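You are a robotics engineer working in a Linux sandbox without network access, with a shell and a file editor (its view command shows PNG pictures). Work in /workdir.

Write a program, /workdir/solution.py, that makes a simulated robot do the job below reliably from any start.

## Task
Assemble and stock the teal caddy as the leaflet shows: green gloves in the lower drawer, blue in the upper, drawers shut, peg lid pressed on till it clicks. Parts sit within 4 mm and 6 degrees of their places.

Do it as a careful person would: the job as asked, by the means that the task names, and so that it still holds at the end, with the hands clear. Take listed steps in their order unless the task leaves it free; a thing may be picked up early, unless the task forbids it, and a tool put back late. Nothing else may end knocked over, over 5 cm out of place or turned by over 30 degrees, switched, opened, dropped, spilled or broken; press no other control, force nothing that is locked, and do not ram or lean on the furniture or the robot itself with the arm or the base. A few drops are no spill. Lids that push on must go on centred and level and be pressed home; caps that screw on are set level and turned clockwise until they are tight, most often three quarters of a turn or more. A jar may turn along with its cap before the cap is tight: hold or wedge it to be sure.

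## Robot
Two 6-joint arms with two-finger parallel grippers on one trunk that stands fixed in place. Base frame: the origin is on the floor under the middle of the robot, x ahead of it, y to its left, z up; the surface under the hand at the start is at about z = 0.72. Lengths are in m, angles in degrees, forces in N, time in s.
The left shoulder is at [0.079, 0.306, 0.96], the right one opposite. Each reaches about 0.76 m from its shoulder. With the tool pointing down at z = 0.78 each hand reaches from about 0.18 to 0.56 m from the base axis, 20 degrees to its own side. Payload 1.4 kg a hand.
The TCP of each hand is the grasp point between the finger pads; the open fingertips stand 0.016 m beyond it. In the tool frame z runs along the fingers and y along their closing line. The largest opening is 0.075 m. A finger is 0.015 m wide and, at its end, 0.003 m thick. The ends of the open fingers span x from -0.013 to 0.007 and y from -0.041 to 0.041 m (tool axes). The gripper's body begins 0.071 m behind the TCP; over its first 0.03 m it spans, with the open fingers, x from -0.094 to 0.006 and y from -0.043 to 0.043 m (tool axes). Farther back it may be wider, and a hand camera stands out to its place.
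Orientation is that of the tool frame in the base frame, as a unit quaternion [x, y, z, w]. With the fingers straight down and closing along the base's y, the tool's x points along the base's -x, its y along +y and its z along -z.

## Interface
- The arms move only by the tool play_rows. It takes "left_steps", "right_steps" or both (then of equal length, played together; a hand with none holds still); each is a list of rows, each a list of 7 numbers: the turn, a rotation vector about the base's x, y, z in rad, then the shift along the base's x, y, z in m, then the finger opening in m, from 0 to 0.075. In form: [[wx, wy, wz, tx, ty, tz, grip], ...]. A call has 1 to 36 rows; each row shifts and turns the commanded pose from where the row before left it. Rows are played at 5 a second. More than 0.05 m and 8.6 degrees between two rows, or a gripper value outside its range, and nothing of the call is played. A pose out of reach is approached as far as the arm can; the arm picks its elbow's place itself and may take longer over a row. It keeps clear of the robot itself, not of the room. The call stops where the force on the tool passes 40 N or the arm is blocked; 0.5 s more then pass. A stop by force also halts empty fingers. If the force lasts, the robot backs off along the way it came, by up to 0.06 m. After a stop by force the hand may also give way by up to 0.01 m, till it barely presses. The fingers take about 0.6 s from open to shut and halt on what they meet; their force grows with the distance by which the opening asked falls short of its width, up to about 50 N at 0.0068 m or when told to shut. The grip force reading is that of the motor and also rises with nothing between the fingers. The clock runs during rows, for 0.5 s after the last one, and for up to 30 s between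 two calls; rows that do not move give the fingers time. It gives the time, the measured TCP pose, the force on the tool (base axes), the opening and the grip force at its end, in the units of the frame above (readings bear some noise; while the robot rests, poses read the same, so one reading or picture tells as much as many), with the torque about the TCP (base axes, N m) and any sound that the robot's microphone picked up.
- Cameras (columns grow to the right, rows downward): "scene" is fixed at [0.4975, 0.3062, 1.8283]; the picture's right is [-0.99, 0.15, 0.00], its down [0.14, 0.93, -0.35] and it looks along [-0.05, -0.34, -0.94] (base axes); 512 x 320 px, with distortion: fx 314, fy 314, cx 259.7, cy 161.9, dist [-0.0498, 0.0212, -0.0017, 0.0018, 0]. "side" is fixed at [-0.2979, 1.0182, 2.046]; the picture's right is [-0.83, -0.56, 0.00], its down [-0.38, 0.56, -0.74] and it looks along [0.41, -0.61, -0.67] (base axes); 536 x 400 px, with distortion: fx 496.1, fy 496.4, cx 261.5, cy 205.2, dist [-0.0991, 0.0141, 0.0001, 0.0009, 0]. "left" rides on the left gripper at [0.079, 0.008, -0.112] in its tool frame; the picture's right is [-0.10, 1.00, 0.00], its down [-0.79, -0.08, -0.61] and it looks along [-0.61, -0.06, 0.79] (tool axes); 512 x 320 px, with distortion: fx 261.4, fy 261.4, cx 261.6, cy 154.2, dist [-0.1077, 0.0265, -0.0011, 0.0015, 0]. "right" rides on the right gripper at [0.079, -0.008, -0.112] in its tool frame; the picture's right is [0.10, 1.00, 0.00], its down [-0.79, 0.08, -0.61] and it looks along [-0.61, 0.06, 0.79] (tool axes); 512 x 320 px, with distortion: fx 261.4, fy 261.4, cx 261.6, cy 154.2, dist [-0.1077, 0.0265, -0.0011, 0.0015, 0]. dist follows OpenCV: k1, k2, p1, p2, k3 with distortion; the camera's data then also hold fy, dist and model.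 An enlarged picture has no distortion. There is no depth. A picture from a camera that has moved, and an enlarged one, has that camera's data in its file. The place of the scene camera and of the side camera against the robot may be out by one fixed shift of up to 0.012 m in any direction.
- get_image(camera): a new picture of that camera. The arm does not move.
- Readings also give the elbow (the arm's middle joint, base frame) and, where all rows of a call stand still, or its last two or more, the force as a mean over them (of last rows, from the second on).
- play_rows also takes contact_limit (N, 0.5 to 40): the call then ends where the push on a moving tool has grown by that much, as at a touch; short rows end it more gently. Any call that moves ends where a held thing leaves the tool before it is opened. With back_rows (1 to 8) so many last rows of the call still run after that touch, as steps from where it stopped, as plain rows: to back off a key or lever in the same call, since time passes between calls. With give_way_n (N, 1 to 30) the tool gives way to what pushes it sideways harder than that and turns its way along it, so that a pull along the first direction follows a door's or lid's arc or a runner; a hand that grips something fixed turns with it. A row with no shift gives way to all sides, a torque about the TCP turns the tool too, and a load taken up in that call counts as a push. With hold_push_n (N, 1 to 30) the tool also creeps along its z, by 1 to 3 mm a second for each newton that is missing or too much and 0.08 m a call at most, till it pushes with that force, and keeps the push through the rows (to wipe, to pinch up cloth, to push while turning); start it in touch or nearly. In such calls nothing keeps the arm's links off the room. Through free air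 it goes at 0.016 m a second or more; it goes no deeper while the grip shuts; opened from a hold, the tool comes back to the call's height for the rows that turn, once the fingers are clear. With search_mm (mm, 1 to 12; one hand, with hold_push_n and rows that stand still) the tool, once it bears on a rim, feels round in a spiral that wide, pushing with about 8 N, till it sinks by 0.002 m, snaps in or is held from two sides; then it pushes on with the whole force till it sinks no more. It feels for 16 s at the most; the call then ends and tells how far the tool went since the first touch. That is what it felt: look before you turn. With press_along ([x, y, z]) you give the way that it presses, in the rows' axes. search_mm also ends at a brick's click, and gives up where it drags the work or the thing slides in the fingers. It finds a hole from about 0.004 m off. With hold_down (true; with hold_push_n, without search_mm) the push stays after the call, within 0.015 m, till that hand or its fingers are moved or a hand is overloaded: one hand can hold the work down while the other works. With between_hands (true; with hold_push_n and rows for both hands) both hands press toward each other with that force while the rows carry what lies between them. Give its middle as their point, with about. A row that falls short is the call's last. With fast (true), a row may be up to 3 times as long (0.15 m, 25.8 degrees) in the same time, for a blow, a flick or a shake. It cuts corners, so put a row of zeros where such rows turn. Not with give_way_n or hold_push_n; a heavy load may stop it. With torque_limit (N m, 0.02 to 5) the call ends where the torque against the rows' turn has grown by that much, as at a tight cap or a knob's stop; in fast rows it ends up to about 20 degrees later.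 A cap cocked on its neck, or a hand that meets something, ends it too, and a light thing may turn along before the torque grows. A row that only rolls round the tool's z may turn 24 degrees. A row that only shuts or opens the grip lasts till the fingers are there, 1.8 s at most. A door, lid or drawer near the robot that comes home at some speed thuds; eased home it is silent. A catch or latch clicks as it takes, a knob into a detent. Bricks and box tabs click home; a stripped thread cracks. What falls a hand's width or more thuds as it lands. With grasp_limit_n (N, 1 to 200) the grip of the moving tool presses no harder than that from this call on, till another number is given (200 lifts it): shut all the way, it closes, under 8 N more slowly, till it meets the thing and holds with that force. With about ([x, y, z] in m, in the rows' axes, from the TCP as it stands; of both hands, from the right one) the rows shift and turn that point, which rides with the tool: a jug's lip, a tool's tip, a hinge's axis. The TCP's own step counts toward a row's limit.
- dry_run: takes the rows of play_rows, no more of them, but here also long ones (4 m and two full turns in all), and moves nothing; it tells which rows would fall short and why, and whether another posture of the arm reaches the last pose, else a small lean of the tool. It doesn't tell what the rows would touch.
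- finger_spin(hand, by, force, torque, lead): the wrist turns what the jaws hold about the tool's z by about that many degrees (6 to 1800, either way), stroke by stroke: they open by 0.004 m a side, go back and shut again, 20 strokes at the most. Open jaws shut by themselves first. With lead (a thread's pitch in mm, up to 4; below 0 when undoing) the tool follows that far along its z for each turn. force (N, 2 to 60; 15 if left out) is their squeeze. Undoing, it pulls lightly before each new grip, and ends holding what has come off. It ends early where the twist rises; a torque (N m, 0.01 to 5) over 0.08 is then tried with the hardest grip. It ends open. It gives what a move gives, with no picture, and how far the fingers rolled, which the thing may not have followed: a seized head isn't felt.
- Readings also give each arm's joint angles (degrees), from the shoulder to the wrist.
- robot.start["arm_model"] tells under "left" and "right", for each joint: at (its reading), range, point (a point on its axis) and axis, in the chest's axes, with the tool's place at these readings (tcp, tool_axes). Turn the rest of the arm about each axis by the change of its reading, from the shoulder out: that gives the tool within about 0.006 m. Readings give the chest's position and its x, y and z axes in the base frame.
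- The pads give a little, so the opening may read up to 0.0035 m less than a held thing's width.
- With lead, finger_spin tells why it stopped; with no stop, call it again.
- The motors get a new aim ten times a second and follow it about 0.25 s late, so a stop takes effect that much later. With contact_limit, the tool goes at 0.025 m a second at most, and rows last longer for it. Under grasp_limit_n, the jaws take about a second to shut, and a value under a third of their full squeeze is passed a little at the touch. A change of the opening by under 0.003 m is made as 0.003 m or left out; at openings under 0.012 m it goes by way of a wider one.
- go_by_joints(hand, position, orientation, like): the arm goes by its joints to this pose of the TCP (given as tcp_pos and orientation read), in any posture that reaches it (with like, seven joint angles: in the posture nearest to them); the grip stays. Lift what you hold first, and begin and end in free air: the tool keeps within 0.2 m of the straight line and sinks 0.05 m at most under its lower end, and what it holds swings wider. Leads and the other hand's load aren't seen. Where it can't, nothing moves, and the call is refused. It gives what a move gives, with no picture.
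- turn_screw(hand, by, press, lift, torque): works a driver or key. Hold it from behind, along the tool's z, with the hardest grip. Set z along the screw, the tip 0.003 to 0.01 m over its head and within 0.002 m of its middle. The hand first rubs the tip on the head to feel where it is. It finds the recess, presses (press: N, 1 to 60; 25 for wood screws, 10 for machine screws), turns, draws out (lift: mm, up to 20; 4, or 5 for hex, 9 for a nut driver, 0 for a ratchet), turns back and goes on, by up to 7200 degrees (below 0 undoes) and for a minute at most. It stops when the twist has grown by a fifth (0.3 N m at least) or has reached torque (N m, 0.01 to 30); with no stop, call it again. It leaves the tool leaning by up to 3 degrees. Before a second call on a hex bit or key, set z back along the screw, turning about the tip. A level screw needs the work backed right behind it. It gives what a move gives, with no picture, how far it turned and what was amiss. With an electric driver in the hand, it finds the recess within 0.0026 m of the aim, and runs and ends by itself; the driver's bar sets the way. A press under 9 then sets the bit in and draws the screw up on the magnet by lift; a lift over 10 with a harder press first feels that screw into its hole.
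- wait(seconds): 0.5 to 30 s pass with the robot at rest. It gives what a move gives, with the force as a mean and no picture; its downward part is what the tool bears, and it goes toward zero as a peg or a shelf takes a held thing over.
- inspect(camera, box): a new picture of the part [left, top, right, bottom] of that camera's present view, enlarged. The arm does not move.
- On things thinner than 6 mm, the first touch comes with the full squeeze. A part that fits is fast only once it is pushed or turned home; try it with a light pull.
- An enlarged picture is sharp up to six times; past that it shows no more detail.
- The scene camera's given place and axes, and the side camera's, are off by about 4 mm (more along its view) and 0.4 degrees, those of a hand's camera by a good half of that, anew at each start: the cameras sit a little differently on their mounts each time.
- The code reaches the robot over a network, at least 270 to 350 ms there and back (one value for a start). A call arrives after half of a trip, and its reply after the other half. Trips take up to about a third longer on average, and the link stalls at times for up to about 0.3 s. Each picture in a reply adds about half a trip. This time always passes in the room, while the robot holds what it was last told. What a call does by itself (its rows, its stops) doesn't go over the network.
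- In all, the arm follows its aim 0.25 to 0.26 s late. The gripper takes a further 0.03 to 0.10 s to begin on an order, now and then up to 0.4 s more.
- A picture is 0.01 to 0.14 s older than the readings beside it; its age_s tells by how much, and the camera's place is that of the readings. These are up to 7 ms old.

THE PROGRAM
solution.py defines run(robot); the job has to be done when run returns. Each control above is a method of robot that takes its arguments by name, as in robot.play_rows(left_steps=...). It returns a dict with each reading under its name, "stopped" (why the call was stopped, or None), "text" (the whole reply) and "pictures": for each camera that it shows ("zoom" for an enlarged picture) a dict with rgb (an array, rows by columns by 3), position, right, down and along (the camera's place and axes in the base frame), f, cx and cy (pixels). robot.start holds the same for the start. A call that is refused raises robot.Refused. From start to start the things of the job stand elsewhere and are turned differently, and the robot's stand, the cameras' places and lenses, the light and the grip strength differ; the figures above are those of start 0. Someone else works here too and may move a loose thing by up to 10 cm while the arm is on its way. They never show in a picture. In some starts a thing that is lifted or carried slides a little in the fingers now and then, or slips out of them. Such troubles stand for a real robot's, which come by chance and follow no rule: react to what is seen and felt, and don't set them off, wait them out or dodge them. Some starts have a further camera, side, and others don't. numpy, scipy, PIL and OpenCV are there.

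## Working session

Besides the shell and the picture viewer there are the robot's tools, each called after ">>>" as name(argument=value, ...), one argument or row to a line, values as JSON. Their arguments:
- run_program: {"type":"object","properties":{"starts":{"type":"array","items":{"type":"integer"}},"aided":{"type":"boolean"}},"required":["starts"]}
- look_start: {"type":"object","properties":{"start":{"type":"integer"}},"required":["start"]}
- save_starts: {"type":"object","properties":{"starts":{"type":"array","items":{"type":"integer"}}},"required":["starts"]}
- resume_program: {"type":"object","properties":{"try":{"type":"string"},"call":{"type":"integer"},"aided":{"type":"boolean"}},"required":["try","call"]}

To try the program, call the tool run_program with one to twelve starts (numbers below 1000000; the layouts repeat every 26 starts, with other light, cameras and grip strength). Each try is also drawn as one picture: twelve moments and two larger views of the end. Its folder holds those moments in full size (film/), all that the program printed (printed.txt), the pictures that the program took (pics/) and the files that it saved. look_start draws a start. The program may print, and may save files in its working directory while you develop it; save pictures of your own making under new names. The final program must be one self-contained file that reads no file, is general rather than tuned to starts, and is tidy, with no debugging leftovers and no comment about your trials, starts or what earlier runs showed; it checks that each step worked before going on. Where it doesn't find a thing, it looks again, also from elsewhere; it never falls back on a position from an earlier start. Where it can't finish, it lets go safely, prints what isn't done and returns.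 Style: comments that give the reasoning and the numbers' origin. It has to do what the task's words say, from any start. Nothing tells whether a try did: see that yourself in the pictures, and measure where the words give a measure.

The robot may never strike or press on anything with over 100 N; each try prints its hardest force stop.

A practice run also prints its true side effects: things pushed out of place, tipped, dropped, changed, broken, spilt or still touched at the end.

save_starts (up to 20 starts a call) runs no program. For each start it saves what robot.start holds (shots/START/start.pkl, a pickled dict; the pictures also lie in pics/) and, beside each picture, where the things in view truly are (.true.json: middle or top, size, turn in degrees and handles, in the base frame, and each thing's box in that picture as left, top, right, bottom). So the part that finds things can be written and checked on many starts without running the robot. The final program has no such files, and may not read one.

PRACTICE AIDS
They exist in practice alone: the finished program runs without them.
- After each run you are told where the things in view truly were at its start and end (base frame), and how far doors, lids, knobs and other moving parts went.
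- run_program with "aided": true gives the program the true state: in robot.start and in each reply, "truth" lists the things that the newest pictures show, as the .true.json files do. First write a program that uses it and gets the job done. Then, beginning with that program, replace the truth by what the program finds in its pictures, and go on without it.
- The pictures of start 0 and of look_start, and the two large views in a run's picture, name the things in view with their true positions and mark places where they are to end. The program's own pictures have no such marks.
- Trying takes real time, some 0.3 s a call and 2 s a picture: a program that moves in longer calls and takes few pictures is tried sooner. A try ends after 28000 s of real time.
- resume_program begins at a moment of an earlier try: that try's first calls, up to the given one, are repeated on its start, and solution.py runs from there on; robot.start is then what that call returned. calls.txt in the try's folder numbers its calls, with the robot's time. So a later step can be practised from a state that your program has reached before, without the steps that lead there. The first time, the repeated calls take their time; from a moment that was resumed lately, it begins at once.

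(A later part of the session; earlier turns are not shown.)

View /tmp/v1.png

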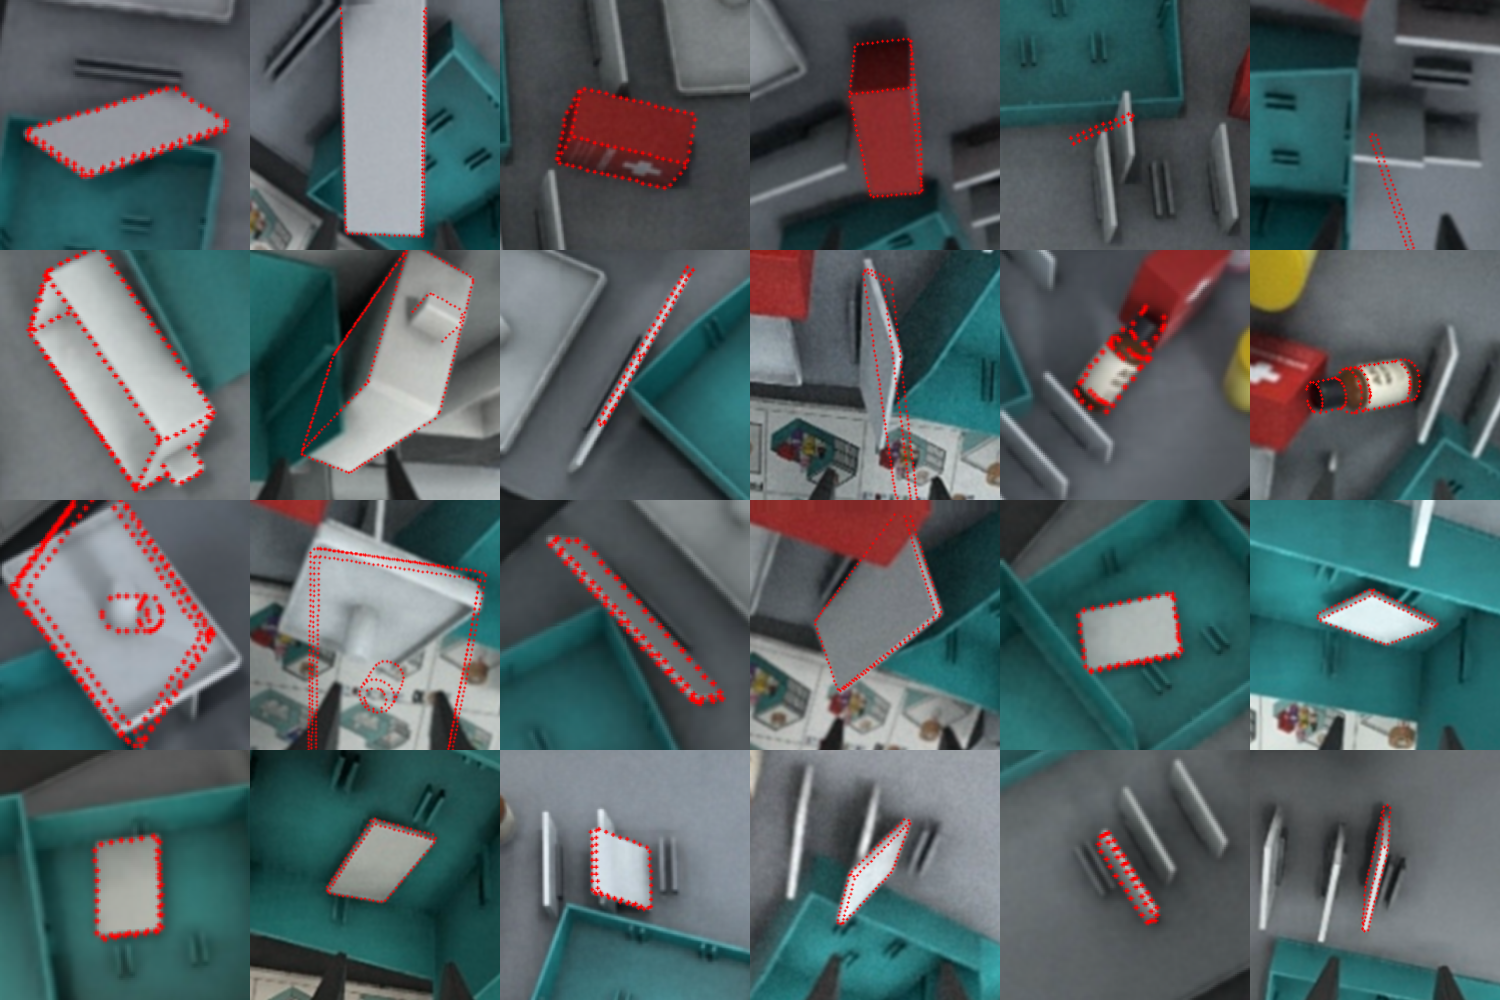

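```bash
cd /workdir && ls && wc -l src/*.py && cat build.py
```

```text
build.py
dev.py
ed.py
lagstat.py
lg.sh
moves.py
off.py
old
ovs.py
pics
replay.py
runs
sf.py
shots
slips.py
solution.py
src
src_029
src_030
src_031
src_032
src_033
start0
sup.py
sv.py
t
tile.py
tr.py
v
   240 src/arm.py
   271 src/belief.py
   388 src/bench.py
   136 src/debug.py
   506 src/job.py
   161 src/kin.py
   144 src/plan.py
    73 src/rescue.py
   165 src/shapes.py
   222 src/vision.py
  2306 total
"""build.py [final] | [main file] [checkpoint]"""
import sys,re
mods=['kin','shapes','vision','belief','arm','plan','bench','rescue','job']
src=''.join(open(f'/workdir/src/{m}.py').read() for m in mods)
a=sys.argv[1:]
if a[:1]==['final']:
    src=''.join(l for l in src.splitlines(True) if not l.rstrip().endswith('#dev'))
else:
    src+=open('/workdir/src/debug.py').read()
    ck=[x for x in a if x.endswith('.pkl')]
    def clock(p):
        n=int(p[-7:-4]); return [float(l.split()[1]) for l in open('/workdir/'+p[:-9]+'calls.txt') if l.split()[:1]==[str(n)]][0]
    src+=f"\nRESUME = {[(clock(p),'/workdir/'+p) for p in ck]!r}\n"
    for x in a:
        if x.endswith('.py'): src+='\n\n'+open(x).read()
        elif '=' in x: src+=x+'\n'
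compile(src,'solution.py','exec')
open('/workdir/solution.py','w').write(src)
```

```bash
cd /workdir && cat src/kin.py src/shapes.py
```

```text
"""Assembles and stocks the teal caddy, in the order of its leaflet.

The arms are soft and their readings are degrees off, while the parts fit with half a millimetre to spare.
So everything rests on pictures: each thing has a solid model whose edges are fitted to them, and one
Gaussian belief holds the places of the things together with the errors of the arms and the cameras.
Shapes are given in mm and all else in m; the shapes were measured in enlarged pictures.
"""
import contextlib
import itertools
import math

import cv2
import numpy as np
from scipy.spatial import ConvexHull
from scipy.spatial.transform import Rotation


# ---------------------------------------------------------------- rigid motions and the arm's geometry

def rot(v):
    return cv2.Rodrigues(np.asarray(v, float).reshape(3, 1))[0]


def rotvec(R):
    return Rotation.from_matrix(R).as_rotvec()


def pose(R=None, p=(0, 0, 0)):
    T = np.eye(4)
    if R is not None:
        T[:3, :3] = R
    T[:3, 3] = p
    return T


def shift(x, y, z):
    """A pure shift, given in mm."""
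    return pose(None, (x / 1000, y / 1000, z / 1000))


def turn(x=0.0, y=0.0, z=0.0):
    """A pure turn, given as a rotation vector in degrees."""
    return pose(rot(np.radians([x, y, z])))


def turned(T, degrees):
    """T turned about the vertical through its own origin."""
    return pose(turn(z=degrees)[:3, :3] @ T[:3, :3], T[:3, 3])


def inv(T):
    return pose(T[:3, :3].T, -T[:3, :3].T @ T[:3, 3])


def apply(T, X):
    return np.asarray(X, float) @ T[:3, :3].T + T[:3, 3]


def nudged(T, twist):
    return T @ pose(rot(twist[3:]), twist[:3])


def twist_between(A, B):
    """The shift and turn, in A's axes, that take A to B."""
    D = inv(A) @ B
    return np.r_[D[:3, 3], rotvec(D[:3, :3])]


def apart(A, B):
    """How far two poses are from each other, in mm and degrees."""
    twist = twist_between(A, B)
    return 1000 * np.linalg.norm(twist[:3]), math.degrees(np.linalg.norm(twist[3:]))


def adjoint(T):
    """Takes a twist in T's own axes to one about the base's origin."""
    A = np.zeros((6, 6))
    A[:3, :3] = A[3:, 3:] = T[:3, :3]
    A[:3, 3:] = np.cross(T[:3, 3], T[:3, :3].T).T
    return A


def heading(T):
    return math.degrees(math.atan2(T[1, 0], T[0, 0]))


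def aim(azimuth, tilt, roll=0.0):
    """The tool leaning by tilt from straight down, its fingers pointing toward azimuth and its camera behind."""
    return turn(z=azimuth) @ turn(y=180 - tilt) @ turn(z=roll)


def angle_about(axis, a, b):
    """The signed angles from a to b, seen along the axis."""
    dot = lambda u, v: (u * v).sum(-1)
    return np.arctan2(dot(axis, np.cross(a, b)), dot(a, b) - dot(a, axis) * dot(b, axis))


def spun(axis, angle, v):
    """The vectors v turned about the axis by these angles."""
    c, s = np.cos(angle)[:, None], np.sin(angle)[:, None]
    return v * c + np.cross(axis, v) * s + axis * (axis * v).sum(-1, keepdims=True) * (1 - c)


class Chain:
    """An arm as its model tells it: a swivel, three joints in one plane and a wrist whose two axes meet."""

    USED = [0, 1, 3, 4, 5, 6]

    def __init__(self, model, chest):
        take = lambda key: np.array(model[key], float)[self.USED]
        self.at, self.range = np.radians(take('at')), np.radians(take('range'))
        self.point = apply(chest, take('point'))
        axis = take('axis') @ chest[:3, :3].T
        self.axis = axis / np.linalg.norm(axis, axis=1)[:, None]
        self.tool = chest @ pose(Rotation.from_matrix(np.array(model['tool_axes']).T).as_matrix(), model['tcp'])

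    def forward(self, q):
        return self.links(q)[0]

    def carry(self, q, point):
        """Where a point of the tool's frame lies for each row of joint angles."""
        X = apply(self.tool, point)
        for i in reversed(range(6)):
            X = self.point[i] + spun(self.axis[i], q[:, i] - self.at[i], X - self.point[i])
        return X

    def links(self, q):
        """The tool's pose, and a point on each joint's axis with its direction."""
        T = np.eye(4)
        points, axes = np.empty((6, 3)), np.empty((6, 3))
        for i in range(6):
            points[i], axes[i] = apply(T, self.point[i]), T[:3, :3] @ self.axis[i]
            R = rot(self.axis[i] * (q[i] - self.at[i]))
            T = T @ pose(R, self.point[i] - R @ self.point[i])
        return T @ self.tool, points, axes

    def inverse(self, goals, least=0.0):
        """Joint angles for tool poses, and the elbow's bend that these need (below 0: out of reach).

        The elbow is up and stays bent by the least angle given, even if the tool then falls short.
        """
        P, A, n = self.point, self.axis, self.axis[1]
        G = np.reshape(goals, (-1, 4, 4)) @ inv(self.tool)
        R = G[:, :3, :3]
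        rest = P[5] + A[5] * (A[5] @ (P[4] - P[5]))
        wrist = R @ rest + G[:, :3, 3] - P[0]
        swivel = angle_about(A[0], np.cross(n, [0, 0, 1.0]), wrist)
        wrist, along, across = (spun(A[0], -swivel, v) for v in (wrist, R @ A[5], R @ A[4]))
        hinge = np.cross(n, along) * np.sign(A[4] @ np.cross(n, A[5]))
        hinge /= np.maximum(np.linalg.norm(hinge, axis=1), 1e-9)[:, None]
        pitch = angle_about(n, A[4], hinge)
        span = P[0] + wrist - spun(n, pitch, rest - P[3]) - P[1]
        upper, fore = P[2] - P[1], P[3] - P[2]
        cosine = ((span ** 2).sum(1) - upper @ upper - fore @ fore) / (2 * math.sqrt((upper @ upper) * (fore @ fore)))
        bend = np.arccos(np.clip(cosine, -1, 1))
        elbow = np.maximum(bend, least) - angle_about(n, upper, fore)
        shoulder = angle_about(n, upper + spun(n, elbow, fore), span)
        q = self.at + np.c_[swivel, shoulder, elbow, pitch - shoulder - elbow,
                            angle_about(hinge, spun(n, pitch, A[5]), along), angle_about(along, hinge, across)]
        middle = self.range.mean(1)
        return (q - middle + math.pi) % (2 * math.pi) - math.pi + middle, bend - np.maximum(cosine - 1, 0)


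# ---------------------------------------------------------------- shapes

# The parts tray's floor: the table top at 0.72 and 4 mm of tray.
TRAY_Z = 0.724
# Colours as they show from above in neutral light, in which the tray is GREY.
GREY, TABLE, WHITE, TEAL = (112, 114, 118), (62, 62, 66), (205, 205, 205), (42, 135, 135)
BLACK, DARK = (48, 48, 48), (70, 72, 75)
# A drawer's floor gets less light than its rim.
SHELTERED = (135, 135, 135)


class Solid:
    """A convex piece of a thing: the hull of points given in mm. One that isn't sharp hides things but has no edges to fit."""

    def __init__(self, points, colour, sharp=True):
        hull = ConvexHull(np.asarray(points, float) / 1000)
        self.corners, self.triangles = hull.points[hull.vertices], hull.points[hull.simplices]
        self.colour, self.sharp = np.asarray(colour, float), sharp
        middle = self.corners.mean(0)
        self.ball = np.r_[middle, np.linalg.norm(self.corners - middle, axis=1).max()]
        planes, face = np.unique(hull.equations.round(7) + 0.0, axis=0, return_inverse=True)
        self.normals, self.offsets, face = planes[:, :3], -planes[:, 3], face.ravel()
        i, k = np.nonzero(face[:, None] < face[hull.neighbors])
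        self.edges = np.stack([self.triangles[i, k - 1], self.triangles[i, k - 2]], 1)
        self.edge_faces = np.c_[face[i], face[hull.neighbors[i, k]]]
        a, b = self.normals[self.edge_faces.T]
        # Facets of a round wall meet at 30 degrees or less: those edges show only as outline.
        self.crease = (a * b).sum(1) < 0.8


def box(x, y, z, colour, sharp=True):
    return Solid(list(itertools.product(x, y, z)), colour, sharp)


def rounded(x, y, z, radius):
    """Points on a box whose edges are rounded."""
    a, b = np.radians(np.meshgrid((0, 30, 60, 90), (0, 30, 60, 90))).reshape(2, -1)
    corner = radius * (1 - np.c_[np.cos(a) * np.cos(b), np.sin(a) * np.cos(b), np.sin(b)])
    return np.vstack([np.array(at) + corner * inward for at, inward in
                      zip(itertools.product(x, y, z), itertools.product((1, -1), repeat=3))])


def lathe(*steps):
    """A round thing from (height, radius, colour of the stretch above)."""
    a = np.arange(24) * math.pi / 12
    # 1.005: a 24-sided ring is on average that much narrower than the circle through its corners.
    ring = lambda z, r: np.c_[1.005 * r * np.cos(a), 1.005 * r * np.sin(a), np.full(24, z)]
    return [Solid(np.vstack([ring(*low[:2]), ring(*high[:2])]), low[2]) for low, high in zip(steps, steps[1:]) if high[0] > low[0]]


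def rim(x, y, z, thick, colour):
    inner = (y[0] + thick, y[1] - thick)
    return [box(x, (y[0], inner[0]), z, colour), box(x, (inner[1], y[1]), z, colour),
            box((x[0], x[0] + thick), inner, z, colour), box((x[1] - thick, x[1]), inner, z, colour)]


def caddy_shape():
    """The caddy about the middle of its foot: its front is toward -x, the drawer tower toward +y."""
    side = [(-75, 3), (75, 3), (75, 61.6), (10.5, 61.6), (-75, 39.3)]
    solids = [Solid([(x, y, z) for x, z in side for y in (-130, -127)], TEAL)]
    blocks = [((-75, 75), (-130, 130), (0, 3)),
              ((-75, 75), (127, 130), (3, 104.5)), ((-75, 75), (25, 28), (3, 104.5)), ((72, 75), (28, 127), (3, 104.5)),
              ((72, 75), (-127, 25), (3, 61.6)), ((-75, -72), (-127, 25), (3, 39.3)),
              ((-75, 72), (28, 35.4), (49.5, 52.7)), ((-75, 72), (119.6, 127), (49.5, 52.7))]
    for a, b in (-5.3, -2.5), (2.5, 5.3):
        blocks += [((a, b), (-127, -123.4), (3, 48.6)), ((a, b), (21.4, 25), (3, 48.6))]
        for y in -25, -77:
            blocks += [((-29.8, -8.3), (y + a, y + b), (3, 11.5)), ((-72, -68.4), (y + a, y + b), (3, 31))]
        blocks += [((8.3, 29.8), (a - 51, b - 51), (3, 11.5)), ((68.4, 72), (a - 51, b - 51), (3, 37))]
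    return solids + [box(*block, TEAL) for block in blocks]


def divider_shape(length, height):
    return [box((-length / 2, length / 2), (-2, 2), (0, height), WHITE)]


def holder_shape(length):
    return [box((-length / 2, length / 2), y, (0, 13.4), DARK) for y in ((-6.4, -2.5), (2.5, 6.4))]


def trimmed(boxes, radius):
    """Boxes that together make up a larger one, with the edges of that one rounded."""
    spans = [1000 * np.array([s.corners.min(0), s.corners.max(0)]) for s in boxes]
    points = rounded(*zip(np.min(spans, (0, 1)), np.max(spans, (0, 1))), radius)
    return [Solid(np.clip(points, *span), s.colour) for s, span in zip(boxes, spans)]


def drawer_shape():
    """A drawer about the middle of its box's foot, the handle toward -x."""
    return (trimmed(rim((-72.8, 72.8), (-47.3, 47.3), (0, 44), 2.5, WHITE), 1.8) + [box((-70.3, 70.3), (-44.8, 44.8), (0, 3), SHELTERED)]
            + trimmed([box((-92.8, -71), (-5, 5), (12, 33.5), WHITE)], 1.5))


def lid_shape():
    x, y = (-75, 75), (-52.5, 52.5)
    return (trimmed([box(x, y, (5, 7.6), WHITE)] + rim(x, y, (7.6, 17.2), 2.8, WHITE), 2)
            + [box((-71.5, 71.5), (-49, 49), (0, 5), WHITE)] + lathe((7.6, 11, WHITE), (41.3, 11, WHITE), (45.3, 7, WHITE)))


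def glove_shape(glove, band):
    stretches = ((-55, -23.5), glove), ((-23.5, 23.5), band), ((23.5, 55), glove)
    return trimmed([box(x, (-28.3, 28.3), (0, 21.4), colour) for x, colour in stretches], 7)


def tray_shape():
    x, y = (-190, 190), (-390, 390)
    return [box(x, y, (-4, 0), GREY)] + rim(x, y, (0, 14), 3, GREY)


def tape_shape():
    """A ring of 24 wedges round a white core."""
    def wedges(inner, outer, colour):
        for a in np.arange(24) * math.pi / 12:
            ring = [(r * math.cos(b), r * math.sin(b)) for r, b in
                    ((inner, a), (outer, a), (outer, a + math.pi / 12), (inner, a + math.pi / 12))]
            yield Solid([(x, y, z) for x, y in ring for z in (0, 25)], colour)
    return [*wedges(14.5, 24.5, (205, 160, 110)), *wedges(12.7, 14.5, WHITE)]


PINK, BROWN, YELLOW, PURPLE = (200, 115, 155), (115, 60, 25), (215, 190, 35), (95, 50, 160)
PALE, CREAM = (200, 185, 195), (190, 185, 165)
SHAPES = dict(
    # What stands behind the tray, the leaflet among it, begins 25 mm from its rim and is kept clear of as a wall.
    beyond=[box((215, 300), (-600, 600), (0, 400), TABLE)],
    tray=tray_shape(), caddy=caddy_shape(), drawer=drawer_shape(), lid=lid_shape(), tape=tape_shape(),
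    long=divider_shape(151, 58), short=divider_shape(69, 46),
    long_holder=holder_shape(79), short_holder=holder_shape(40),
    green=glove_shape((155, 205, 165), (35, 125, 55)), blue=glove_shape((135, 170, 215), (20, 55, 160)),
    red=[box((-18, 18), (-28, 28), (0, 80), (190, 32, 30))],
    pink=lathe((0, 19, PINK), (12, 19, PALE), (69, 19, PINK), (78, 19, PINK), (93, 11, WHITE), (112, 11, WHITE)),
    brown=lathe((0, 14.3, BROWN), (9, 14.3, CREAM), (44, 14.3, BROWN), (51, 14.3, BROWN), (60, 9.6, BLACK), (78, 9.6, BLACK)),
    yellow=lathe((0, 19.1, YELLOW), (69, 19.1, YELLOW), (69, 19.5, YELLOW), (80, 19.5, YELLOW)),
    purple=lathe((0, 17.5, WHITE), (13, 17.5, PURPLE), (62, 17.5, WHITE), (75, 17.5, WHITE), (75, 15.6, PURPLE), (75.2, 15.6, PURPLE)))


def hand_shape(opening):
    """The fingers at this opening (m) and the gripper's body, in the tool's frame."""
    # Each ring: z, its span in x, and how far its inner and outer face lie outside the opening.
    rings = [(13.5, -5.6, 4.9, 0.1, 3.3), (-1, -18.7, 4.3, 0, 5.2), (-26, -40.9, 5.7, 1.5, 12.2),
             (-54, -85, 5.3, 5, 24.6), (-64.5, -85, 5.3, 5, 24.6)]
    solids = [box((-92, 6), (-48, 48), (-88, -67), BLACK, False)]
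    for side in -1, 1:
        y = lambda outside: side * (500 * opening + outside)
        corners = [[(a, y(i), z), (b, y(i), z), (b, y(o), z), (a, y(o), z)] for z, a, b, i, o in rings]
        solids += [Solid(low + high, BLACK) for low, high in zip(corners, corners[1:])]
    return solids


def wrist_shape(camera_y):
    """What lies behind the gripper's body: the motors, and the camera on its stalk."""
    return [box((-80, -8), (-36, 36), (-250, -88), BLACK), box((-8, 70), (-10, 10), (-140, -110), BLACK),
            box((64, 99), (camera_y - 14, camera_y + 14), (-135, -99), BLACK)]


def skin(solids, step):
    """Points about this far apart all over the solids."""
    points = []
    for a, b, c in np.vstack([s.triangles for s in solids]):
        n = int(np.linalg.norm([b - a, c - a, c - b], axis=1).max() / step) + 1
        i, j = np.tril_indices(n + 1)
        points.append(a + np.outer(i, b - a) / n + np.outer(j, c - b) / n)
    points = np.vstack(points)
    return points[np.unique(np.round(points / (0.6 * step)), axis=0, return_index=True)[1]]
```

```bash
cd /workdir && cat src/vision.py
```

```text
# ---------------------------------------------------------------- pictures and the edges in them

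def camera_pose(data):
    R = Rotation.from_matrix(np.array([data['right'], data['down'], data['along']], float).T).as_matrix()
    return pose(R, data['position'])


def tones(rgb):
    """Log brightness and two log colour ratios: light and colour cast only shift these."""
    L = np.log(np.maximum(rgb, 0) + 12.0)
    return np.stack([L.mean(-1), L[..., 0] - L[..., 1], L[..., 2] - L[..., 1]], -1)


def detail(rgb):
    """Tones less their mean over a few pixels: rims, edges and patches of colour stay, soft shadows go."""
    tone = tones(rgb).astype(np.float32)
    return tone - np.dstack([cv2.GaussianBlur(tone[..., k], (0, 0), px) for k, px in enumerate((3, 8, 8))])


def shade(colour, normal):
    """Light comes from above: an upright face shows about 0.6 as bright as a level one."""
    return colour * (0.6 + 0.4 * normal[..., 2:])


def is_clear(step):
    """Whether a step in tone is large enough for its sign to hold in any light."""
    return np.abs(step).max(-1, initial=0) > 0.25


def likeness(change, step):
    """How well a measured change of tone fits an expected step, from 0 to 1."""
    hue = (step[..., 1:] ** 2).sum(-1)
    by_hue = (change[..., 1:] * step[..., 1:]).sum(-1) / np.maximum(0.35 * hue, 1e-6)
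    by_light = np.where(is_clear(step), change[..., 0] * np.sign(step[..., 0]) / 0.12,
                        np.minimum(np.abs(change[..., 0]) / 0.2, 0.5))
    colourless = np.clip(1.5 - np.hypot(change[..., 1], change[..., 2]) / 0.3, 0.1, 1)
    return np.clip(np.where(hue > 0.09, by_hue, colourless * np.minimum(by_light, 1)), 0, 1)


class Picture:
    """One picture with its lens; the camera's place is a node of the belief, so that it can be fitted."""

    def __init__(self, data, node):
        self.node = node
        self.raw = data  #dev
        self.rgb = cv2.GaussianBlur(np.asarray(data['rgb'], np.float32), (0, 0), 0.8)
        self.size = np.array(self.rgb.shape[1::-1])
        self.f = np.array([data['f'], data.get('fy', data['f'])])
        self.centre = np.array([data['cx'], data['cy']])
        self.dist = np.array(data.get('dist', np.zeros(5)), float)
        self.changes, self.maps = {}, {}
        self.unclaimed = np.ones(self.rgb.shape[:2], np.float32)

    def lens(self, X):
        """Pixels of points in the camera's frame."""
        flat = X[..., :2] / np.maximum(X[..., 2:], 1e-3)
        if not self.dist.any():
            return flat * self.f + self.centre
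        x, y = flat.T
        k1, k2, p1, p2, k3 = self.dist
        r2 = np.minimum(x * x + y * y, 2.5)
        s = 1 + r2 * (k1 + r2 * (k2 + r2 * k3))
        bent = [x * s + 2 * p1 * x * y + p2 * (r2 + 2 * x * x), y * s + p1 * (r2 + 2 * y * y) + 2 * p2 * x * y]
        return np.array(bent).T * self.f + self.centre

    def project(self, X):
        return self.lens(apply(inv(self.node.world()), X))

    def rays(self, uv):
        """Unit rays through pixels of a picture without distortion."""
        rays = np.c_[(uv - self.centre) / self.f, np.ones(len(uv))] @ self.node.world()[:3, :3].T
        return rays / np.linalg.norm(rays, axis=1)[:, None]

    def inside(self, uv, margin):
        return ((uv > margin) & (uv < self.size - 1 - margin)).all(-1)

    def shows(self, thing):
        """False where a thing surely lies outside the picture."""
        X = apply(inv(self.node.world()) @ thing.world(), thing.corners())
        uv = self.lens(X)
        return X[:, 2].max() > 0 and (uv.max(0) > 0).all() and (uv.min(0) < self.size).all()

    def box_round(self, X):
        """The part of the picture that holds these points, for an enlargement of five times at the most."""
        uv = np.clip(self.project(X), 0, self.size)
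        half = self.size / 2 * np.clip((np.ptp(uv, axis=0) / self.size).max(), 0.2, 1)
        middle = np.clip((uv.min(0) + uv.max(0)) / 2, half, self.size - half)
        return np.r_[middle - half, middle + half].astype(int).tolist()

    def at(self, uv):
        return cv2.remap(self.rgb, np.asarray(uv, np.float32), None, cv2.INTER_LINEAR, borderMode=cv2.BORDER_REPLICATE)

    def edge_marks(self, uv, step, normal, slack):
        """How well an edge with about this step and direction fits near these pixels, within slack times two."""
        way = int(round(math.atan2(normal[1], normal[0]) * 8 / math.pi)) % 16
        kind = np.r_[0, np.round(step[1:] * 3) / 3] if np.hypot(*step[1:]) > 0.3 else np.r_[np.sign(step[0]), 0, 0]
        if way >= 8:
            way, kind = way - 8, -kind
        if way not in self.changes:
            grid = np.dstack(np.meshgrid(*(np.arange(0, n, 2) for n in self.size)))
            across = 1.5 * np.array([math.cos(way * math.pi / 8), math.sin(way * math.pi / 8)])
            self.changes[way] = tones(self.at(grid + across)) - tones(self.at(grid - across))
        key = (way, slack, *kind)
        if key not in self.maps:
            fits = (255 * likeness(0.6 * self.changes[way], kind.astype(np.float32))).astype(np.uint8)
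            wide = cv2.dilate(fits, cv2.getStructuringElement(cv2.MORPH_ELLIPSE, (2 * slack + 1,) * 2))
            self.maps[key] = cv2.blur(wide, (3, 3))
        u, v = np.clip(uv + 1, 0, self.size - 1).astype(int).T
        return self.maps[key][v // 2, u // 2] * self.unclaimed[v, u] / 255


def cast(eye, rays, things):
    """What unit rays from the eye meet first: its distance, colour and normal, and the thing's index."""
    with np.errstate(divide='ignore', invalid='ignore'):
        depth = np.where(rays[:, 2] < 0, (TRAY_Z - 0.006 - eye[2]) / rays[:, 2], np.inf)
        colour = np.tile(np.array(TABLE, float), (len(rays), 1))
        normal = np.tile([0.0, 0.0, 1.0], (len(rays), 1))
        which = np.full(len(rays), -1)
        for k, thing in enumerate(things):
            T = thing.world()
            origin, D = apply(inv(T), eye), rays @ T[:3, :3]
            balls = np.array([s.ball for s in thing.solids])
            middles = balls[:, :3] - origin
            passing = np.maximum(middles @ D.T, 0) ** 2 > ((middles ** 2).sum(1) - balls[:, 3] ** 2)[:, None]
            for j in np.flatnonzero(passing.any(1)):
                s, near = thing.solids[j], np.flatnonzero(passing[j])
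                slope = s.normals @ D[near].T
                t = (s.offsets - s.normals @ origin)[:, None] / slope
                enter = np.where(slope < 0, t, -np.inf)
                t0, t1 = enter.max(0), np.where(slope >= 0, t, np.inf).min(0)
                hit = (t0 < t1) & (t0 > 0) & (t0 < depth[near])
                i = near[hit]
                depth[i], colour[i], which[i] = t0[hit], s.colour, k
                normal[i] = s.normals[enter[:, hit].argmax(0)] @ T[:3, :3].T
    return depth, colour, normal, which


class Outline:
    """Points on those edges of a thing that a picture should show, with the step in tone across each."""

    def __init__(self, picture, thing, scene, spacing=6.0):
        self.picture, self.thing = picture, thing
        camera, T = picture.node.world(), thing.world()
        eye = camera[:3, 3]
        ends = []
        for s in thing.solids:
            facing = (s.normals @ apply(inv(T), eye) > s.offsets)[s.edge_faces]
            ends.append(s.edges[((facing[:, 0] != facing[:, 1]) | (facing.all(1) & s.crease)) & s.sharp])
        ends = np.concatenate(ends)
        span = np.linalg.norm(picture.project(apply(T, ends[:, 0])) - picture.project(apply(T, ends[:, 1])), axis=1)
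        # Edges shorter than the spacing get a point by turns.
        count = np.clip(np.floor(span / spacing + np.arange(len(span)) * 0.618 % 1), 0, 300).astype(int)
        edge = np.repeat(np.arange(len(ends)), count)
        share = (np.arange(len(edge)) - np.repeat(np.cumsum(count) - count, count) + 0.5) / count[edge]
        along = ends[edge, 1] - ends[edge, 0]
        P = ends[edge, 0] + share[:, None] * along
        X = apply(T, P)
        uv = picture.project(X)
        keep = picture.inside(uv, 4) & ((X - eye) @ camera[:3, 2] > 0.02)
        P, X, uv, along, edge = P[keep], X[keep], uv[keep], along[keep] @ T[:3, :3].T, edge[keep]
        unit = lambda v: v / np.maximum(np.linalg.norm(v, axis=1), 1e-12)[:, None]
        tangent = unit(picture.project(X + 1e-4 * unit(along)) - uv)
        rays, distance = unit(X - eye), np.linalg.norm(X - eye, axis=1)
        side = unit(np.cross(rays, along)) / picture.f[0]
        rays = np.array([rays + px * side for px in (0, -1.3, 1.3, -0.4, 0.4)])
        met = cast(eye, rays.reshape(-1, 3), [thing] + [t for t in scene if t is not thing])
        depth, colour, normal, which = (a.reshape((5, len(P)) + a.shape[1:]) for a in met)
        # Two rays to each side, since a thin rim blends with its wall.
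        shaded = shade(colour, normal)
        step = tones((shaded[2] + shaded[4]) / 2) - tones((shaded[1] + shaded[3]) / 2)
        folded = (normal[1] * normal[2]).sum(1) < 0.9
        depth = np.minimum(depth, 9)
        jumps = np.abs(depth[1] - depth[2]) > 0.008
        # Inside corners lie in soft shadow, so a step in brightness alone can't be counted on there.
        hollow = ~jumps & (((depth[1, :, None] * rays[1] - depth[2, :, None] * rays[2]) * normal[2]).sum(1) > 1e-5)
        # Nor can it where something pale stands before the room, whose brightness isn't known.
        exposed = (which[1:3] == -1).any(0) & (colour[1:3].max((0, 2), initial=0) > 150)
        step[hollow | exposed, 0] = np.clip(step[hollow | exposed, 0], -0.2, 0.2)
        # Steps between two colours are the surest sign of a thing. Where it stands before its like, every second counts.
        telling = is_clear(step) & is_clear(tones(colour[2]) - tones(colour[1])) | (jumps | exposed) & (np.arange(len(P)) % 2 == 0)
        unhidden = (depth[0] > distance - 0.0005) & (np.minimum(depth[1], depth[2]) > distance - 0.03)
        keep = unhidden & (folded | jumps | (np.abs(step).max(1, initial=0) > 0.1)) & (which[1:3] == 0).any(0)
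        self.points, self.uv, self.step, self.tangent = P[keep], uv[keep], step[keep], tangent[keep]
        self.normal = self.tangent @ np.array([[0.0, 1.0], [-1.0, 0.0]])
        self.clear, self.telling = is_clear(self.step), telling[keep]
        # All points of an edge share its error in the model, so together they count as one measurement of it.
        self.shared = np.bincount(edge[keep])[edge[keep]] * (thing.blur * picture.f[0] / distance[keep]) ** 2

    def measure(self, reach):
        """Looks this many pixels to both sides of each point for steps like the expected one."""
        offsets = np.arange(-reach - 2, reach + 3.0)
        line = self.uv[:, None] + offsets[:, None] * self.normal[:, None]
        profile = sum(self.picture.at(line + k * self.tangent[:, None]) for k in (-2, -1, 0, 1, 2)) / 5
        slope = np.linalg.norm(profile[:, 2:] - profile[:, :-2], axis=2)
        before, here, after = slope[:, :-2], slope[:, 1:-1], slope[:, 2:]
        peak = (here >= before) & (here > after) & self.picture.inside(line[:, 2:-2], 1)
        tone = tones(profile)
        self.found = offsets[2:-2] + peak * 0.5 * (before - after) / np.minimum(before - 2 * here + after, -1e-6)
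        self.quality = peak * likeness(tone[:, 4:] - tone[:, :-4], self.step[:, None]) * here / (here + 6.0)

    def match(self, spread):
        """Each point's distance (px) to its likeliest step, and the weight that this deserves."""
        moved = ((self.picture.project(apply(self.thing.world(), self.points)) - self.uv) * self.normal).sum(1)
        gap = self.found - moved[:, None]
        weight = self.quality / (1 + (gap / spread) ** 2) ** 2
        best = np.arange(len(gap)), weight.argmax(1)
        return gap[best], weight[best]

    def slopes(self):
        """How far each point moves across its edge (px) with a twist of the thing about the base's origin."""
        camera = self.picture.node.world()
        X = apply(self.thing.world(), self.points)
        C = apply(inv(camera), X)
        n = self.normal * self.picture.f
        g = (np.c_[n, -(n * C[:, :2]).sum(1) / C[:, 2]] / C[:, 2:]) @ camera[:3, :3].T
        return np.c_[g, np.cross(X, g)]

    def hits(self):
        """For each telling edge point, how surely it lies on a fitting step."""
        return np.minimum(self.match(2.0)[1][self.telling] / 0.4, 1)
```

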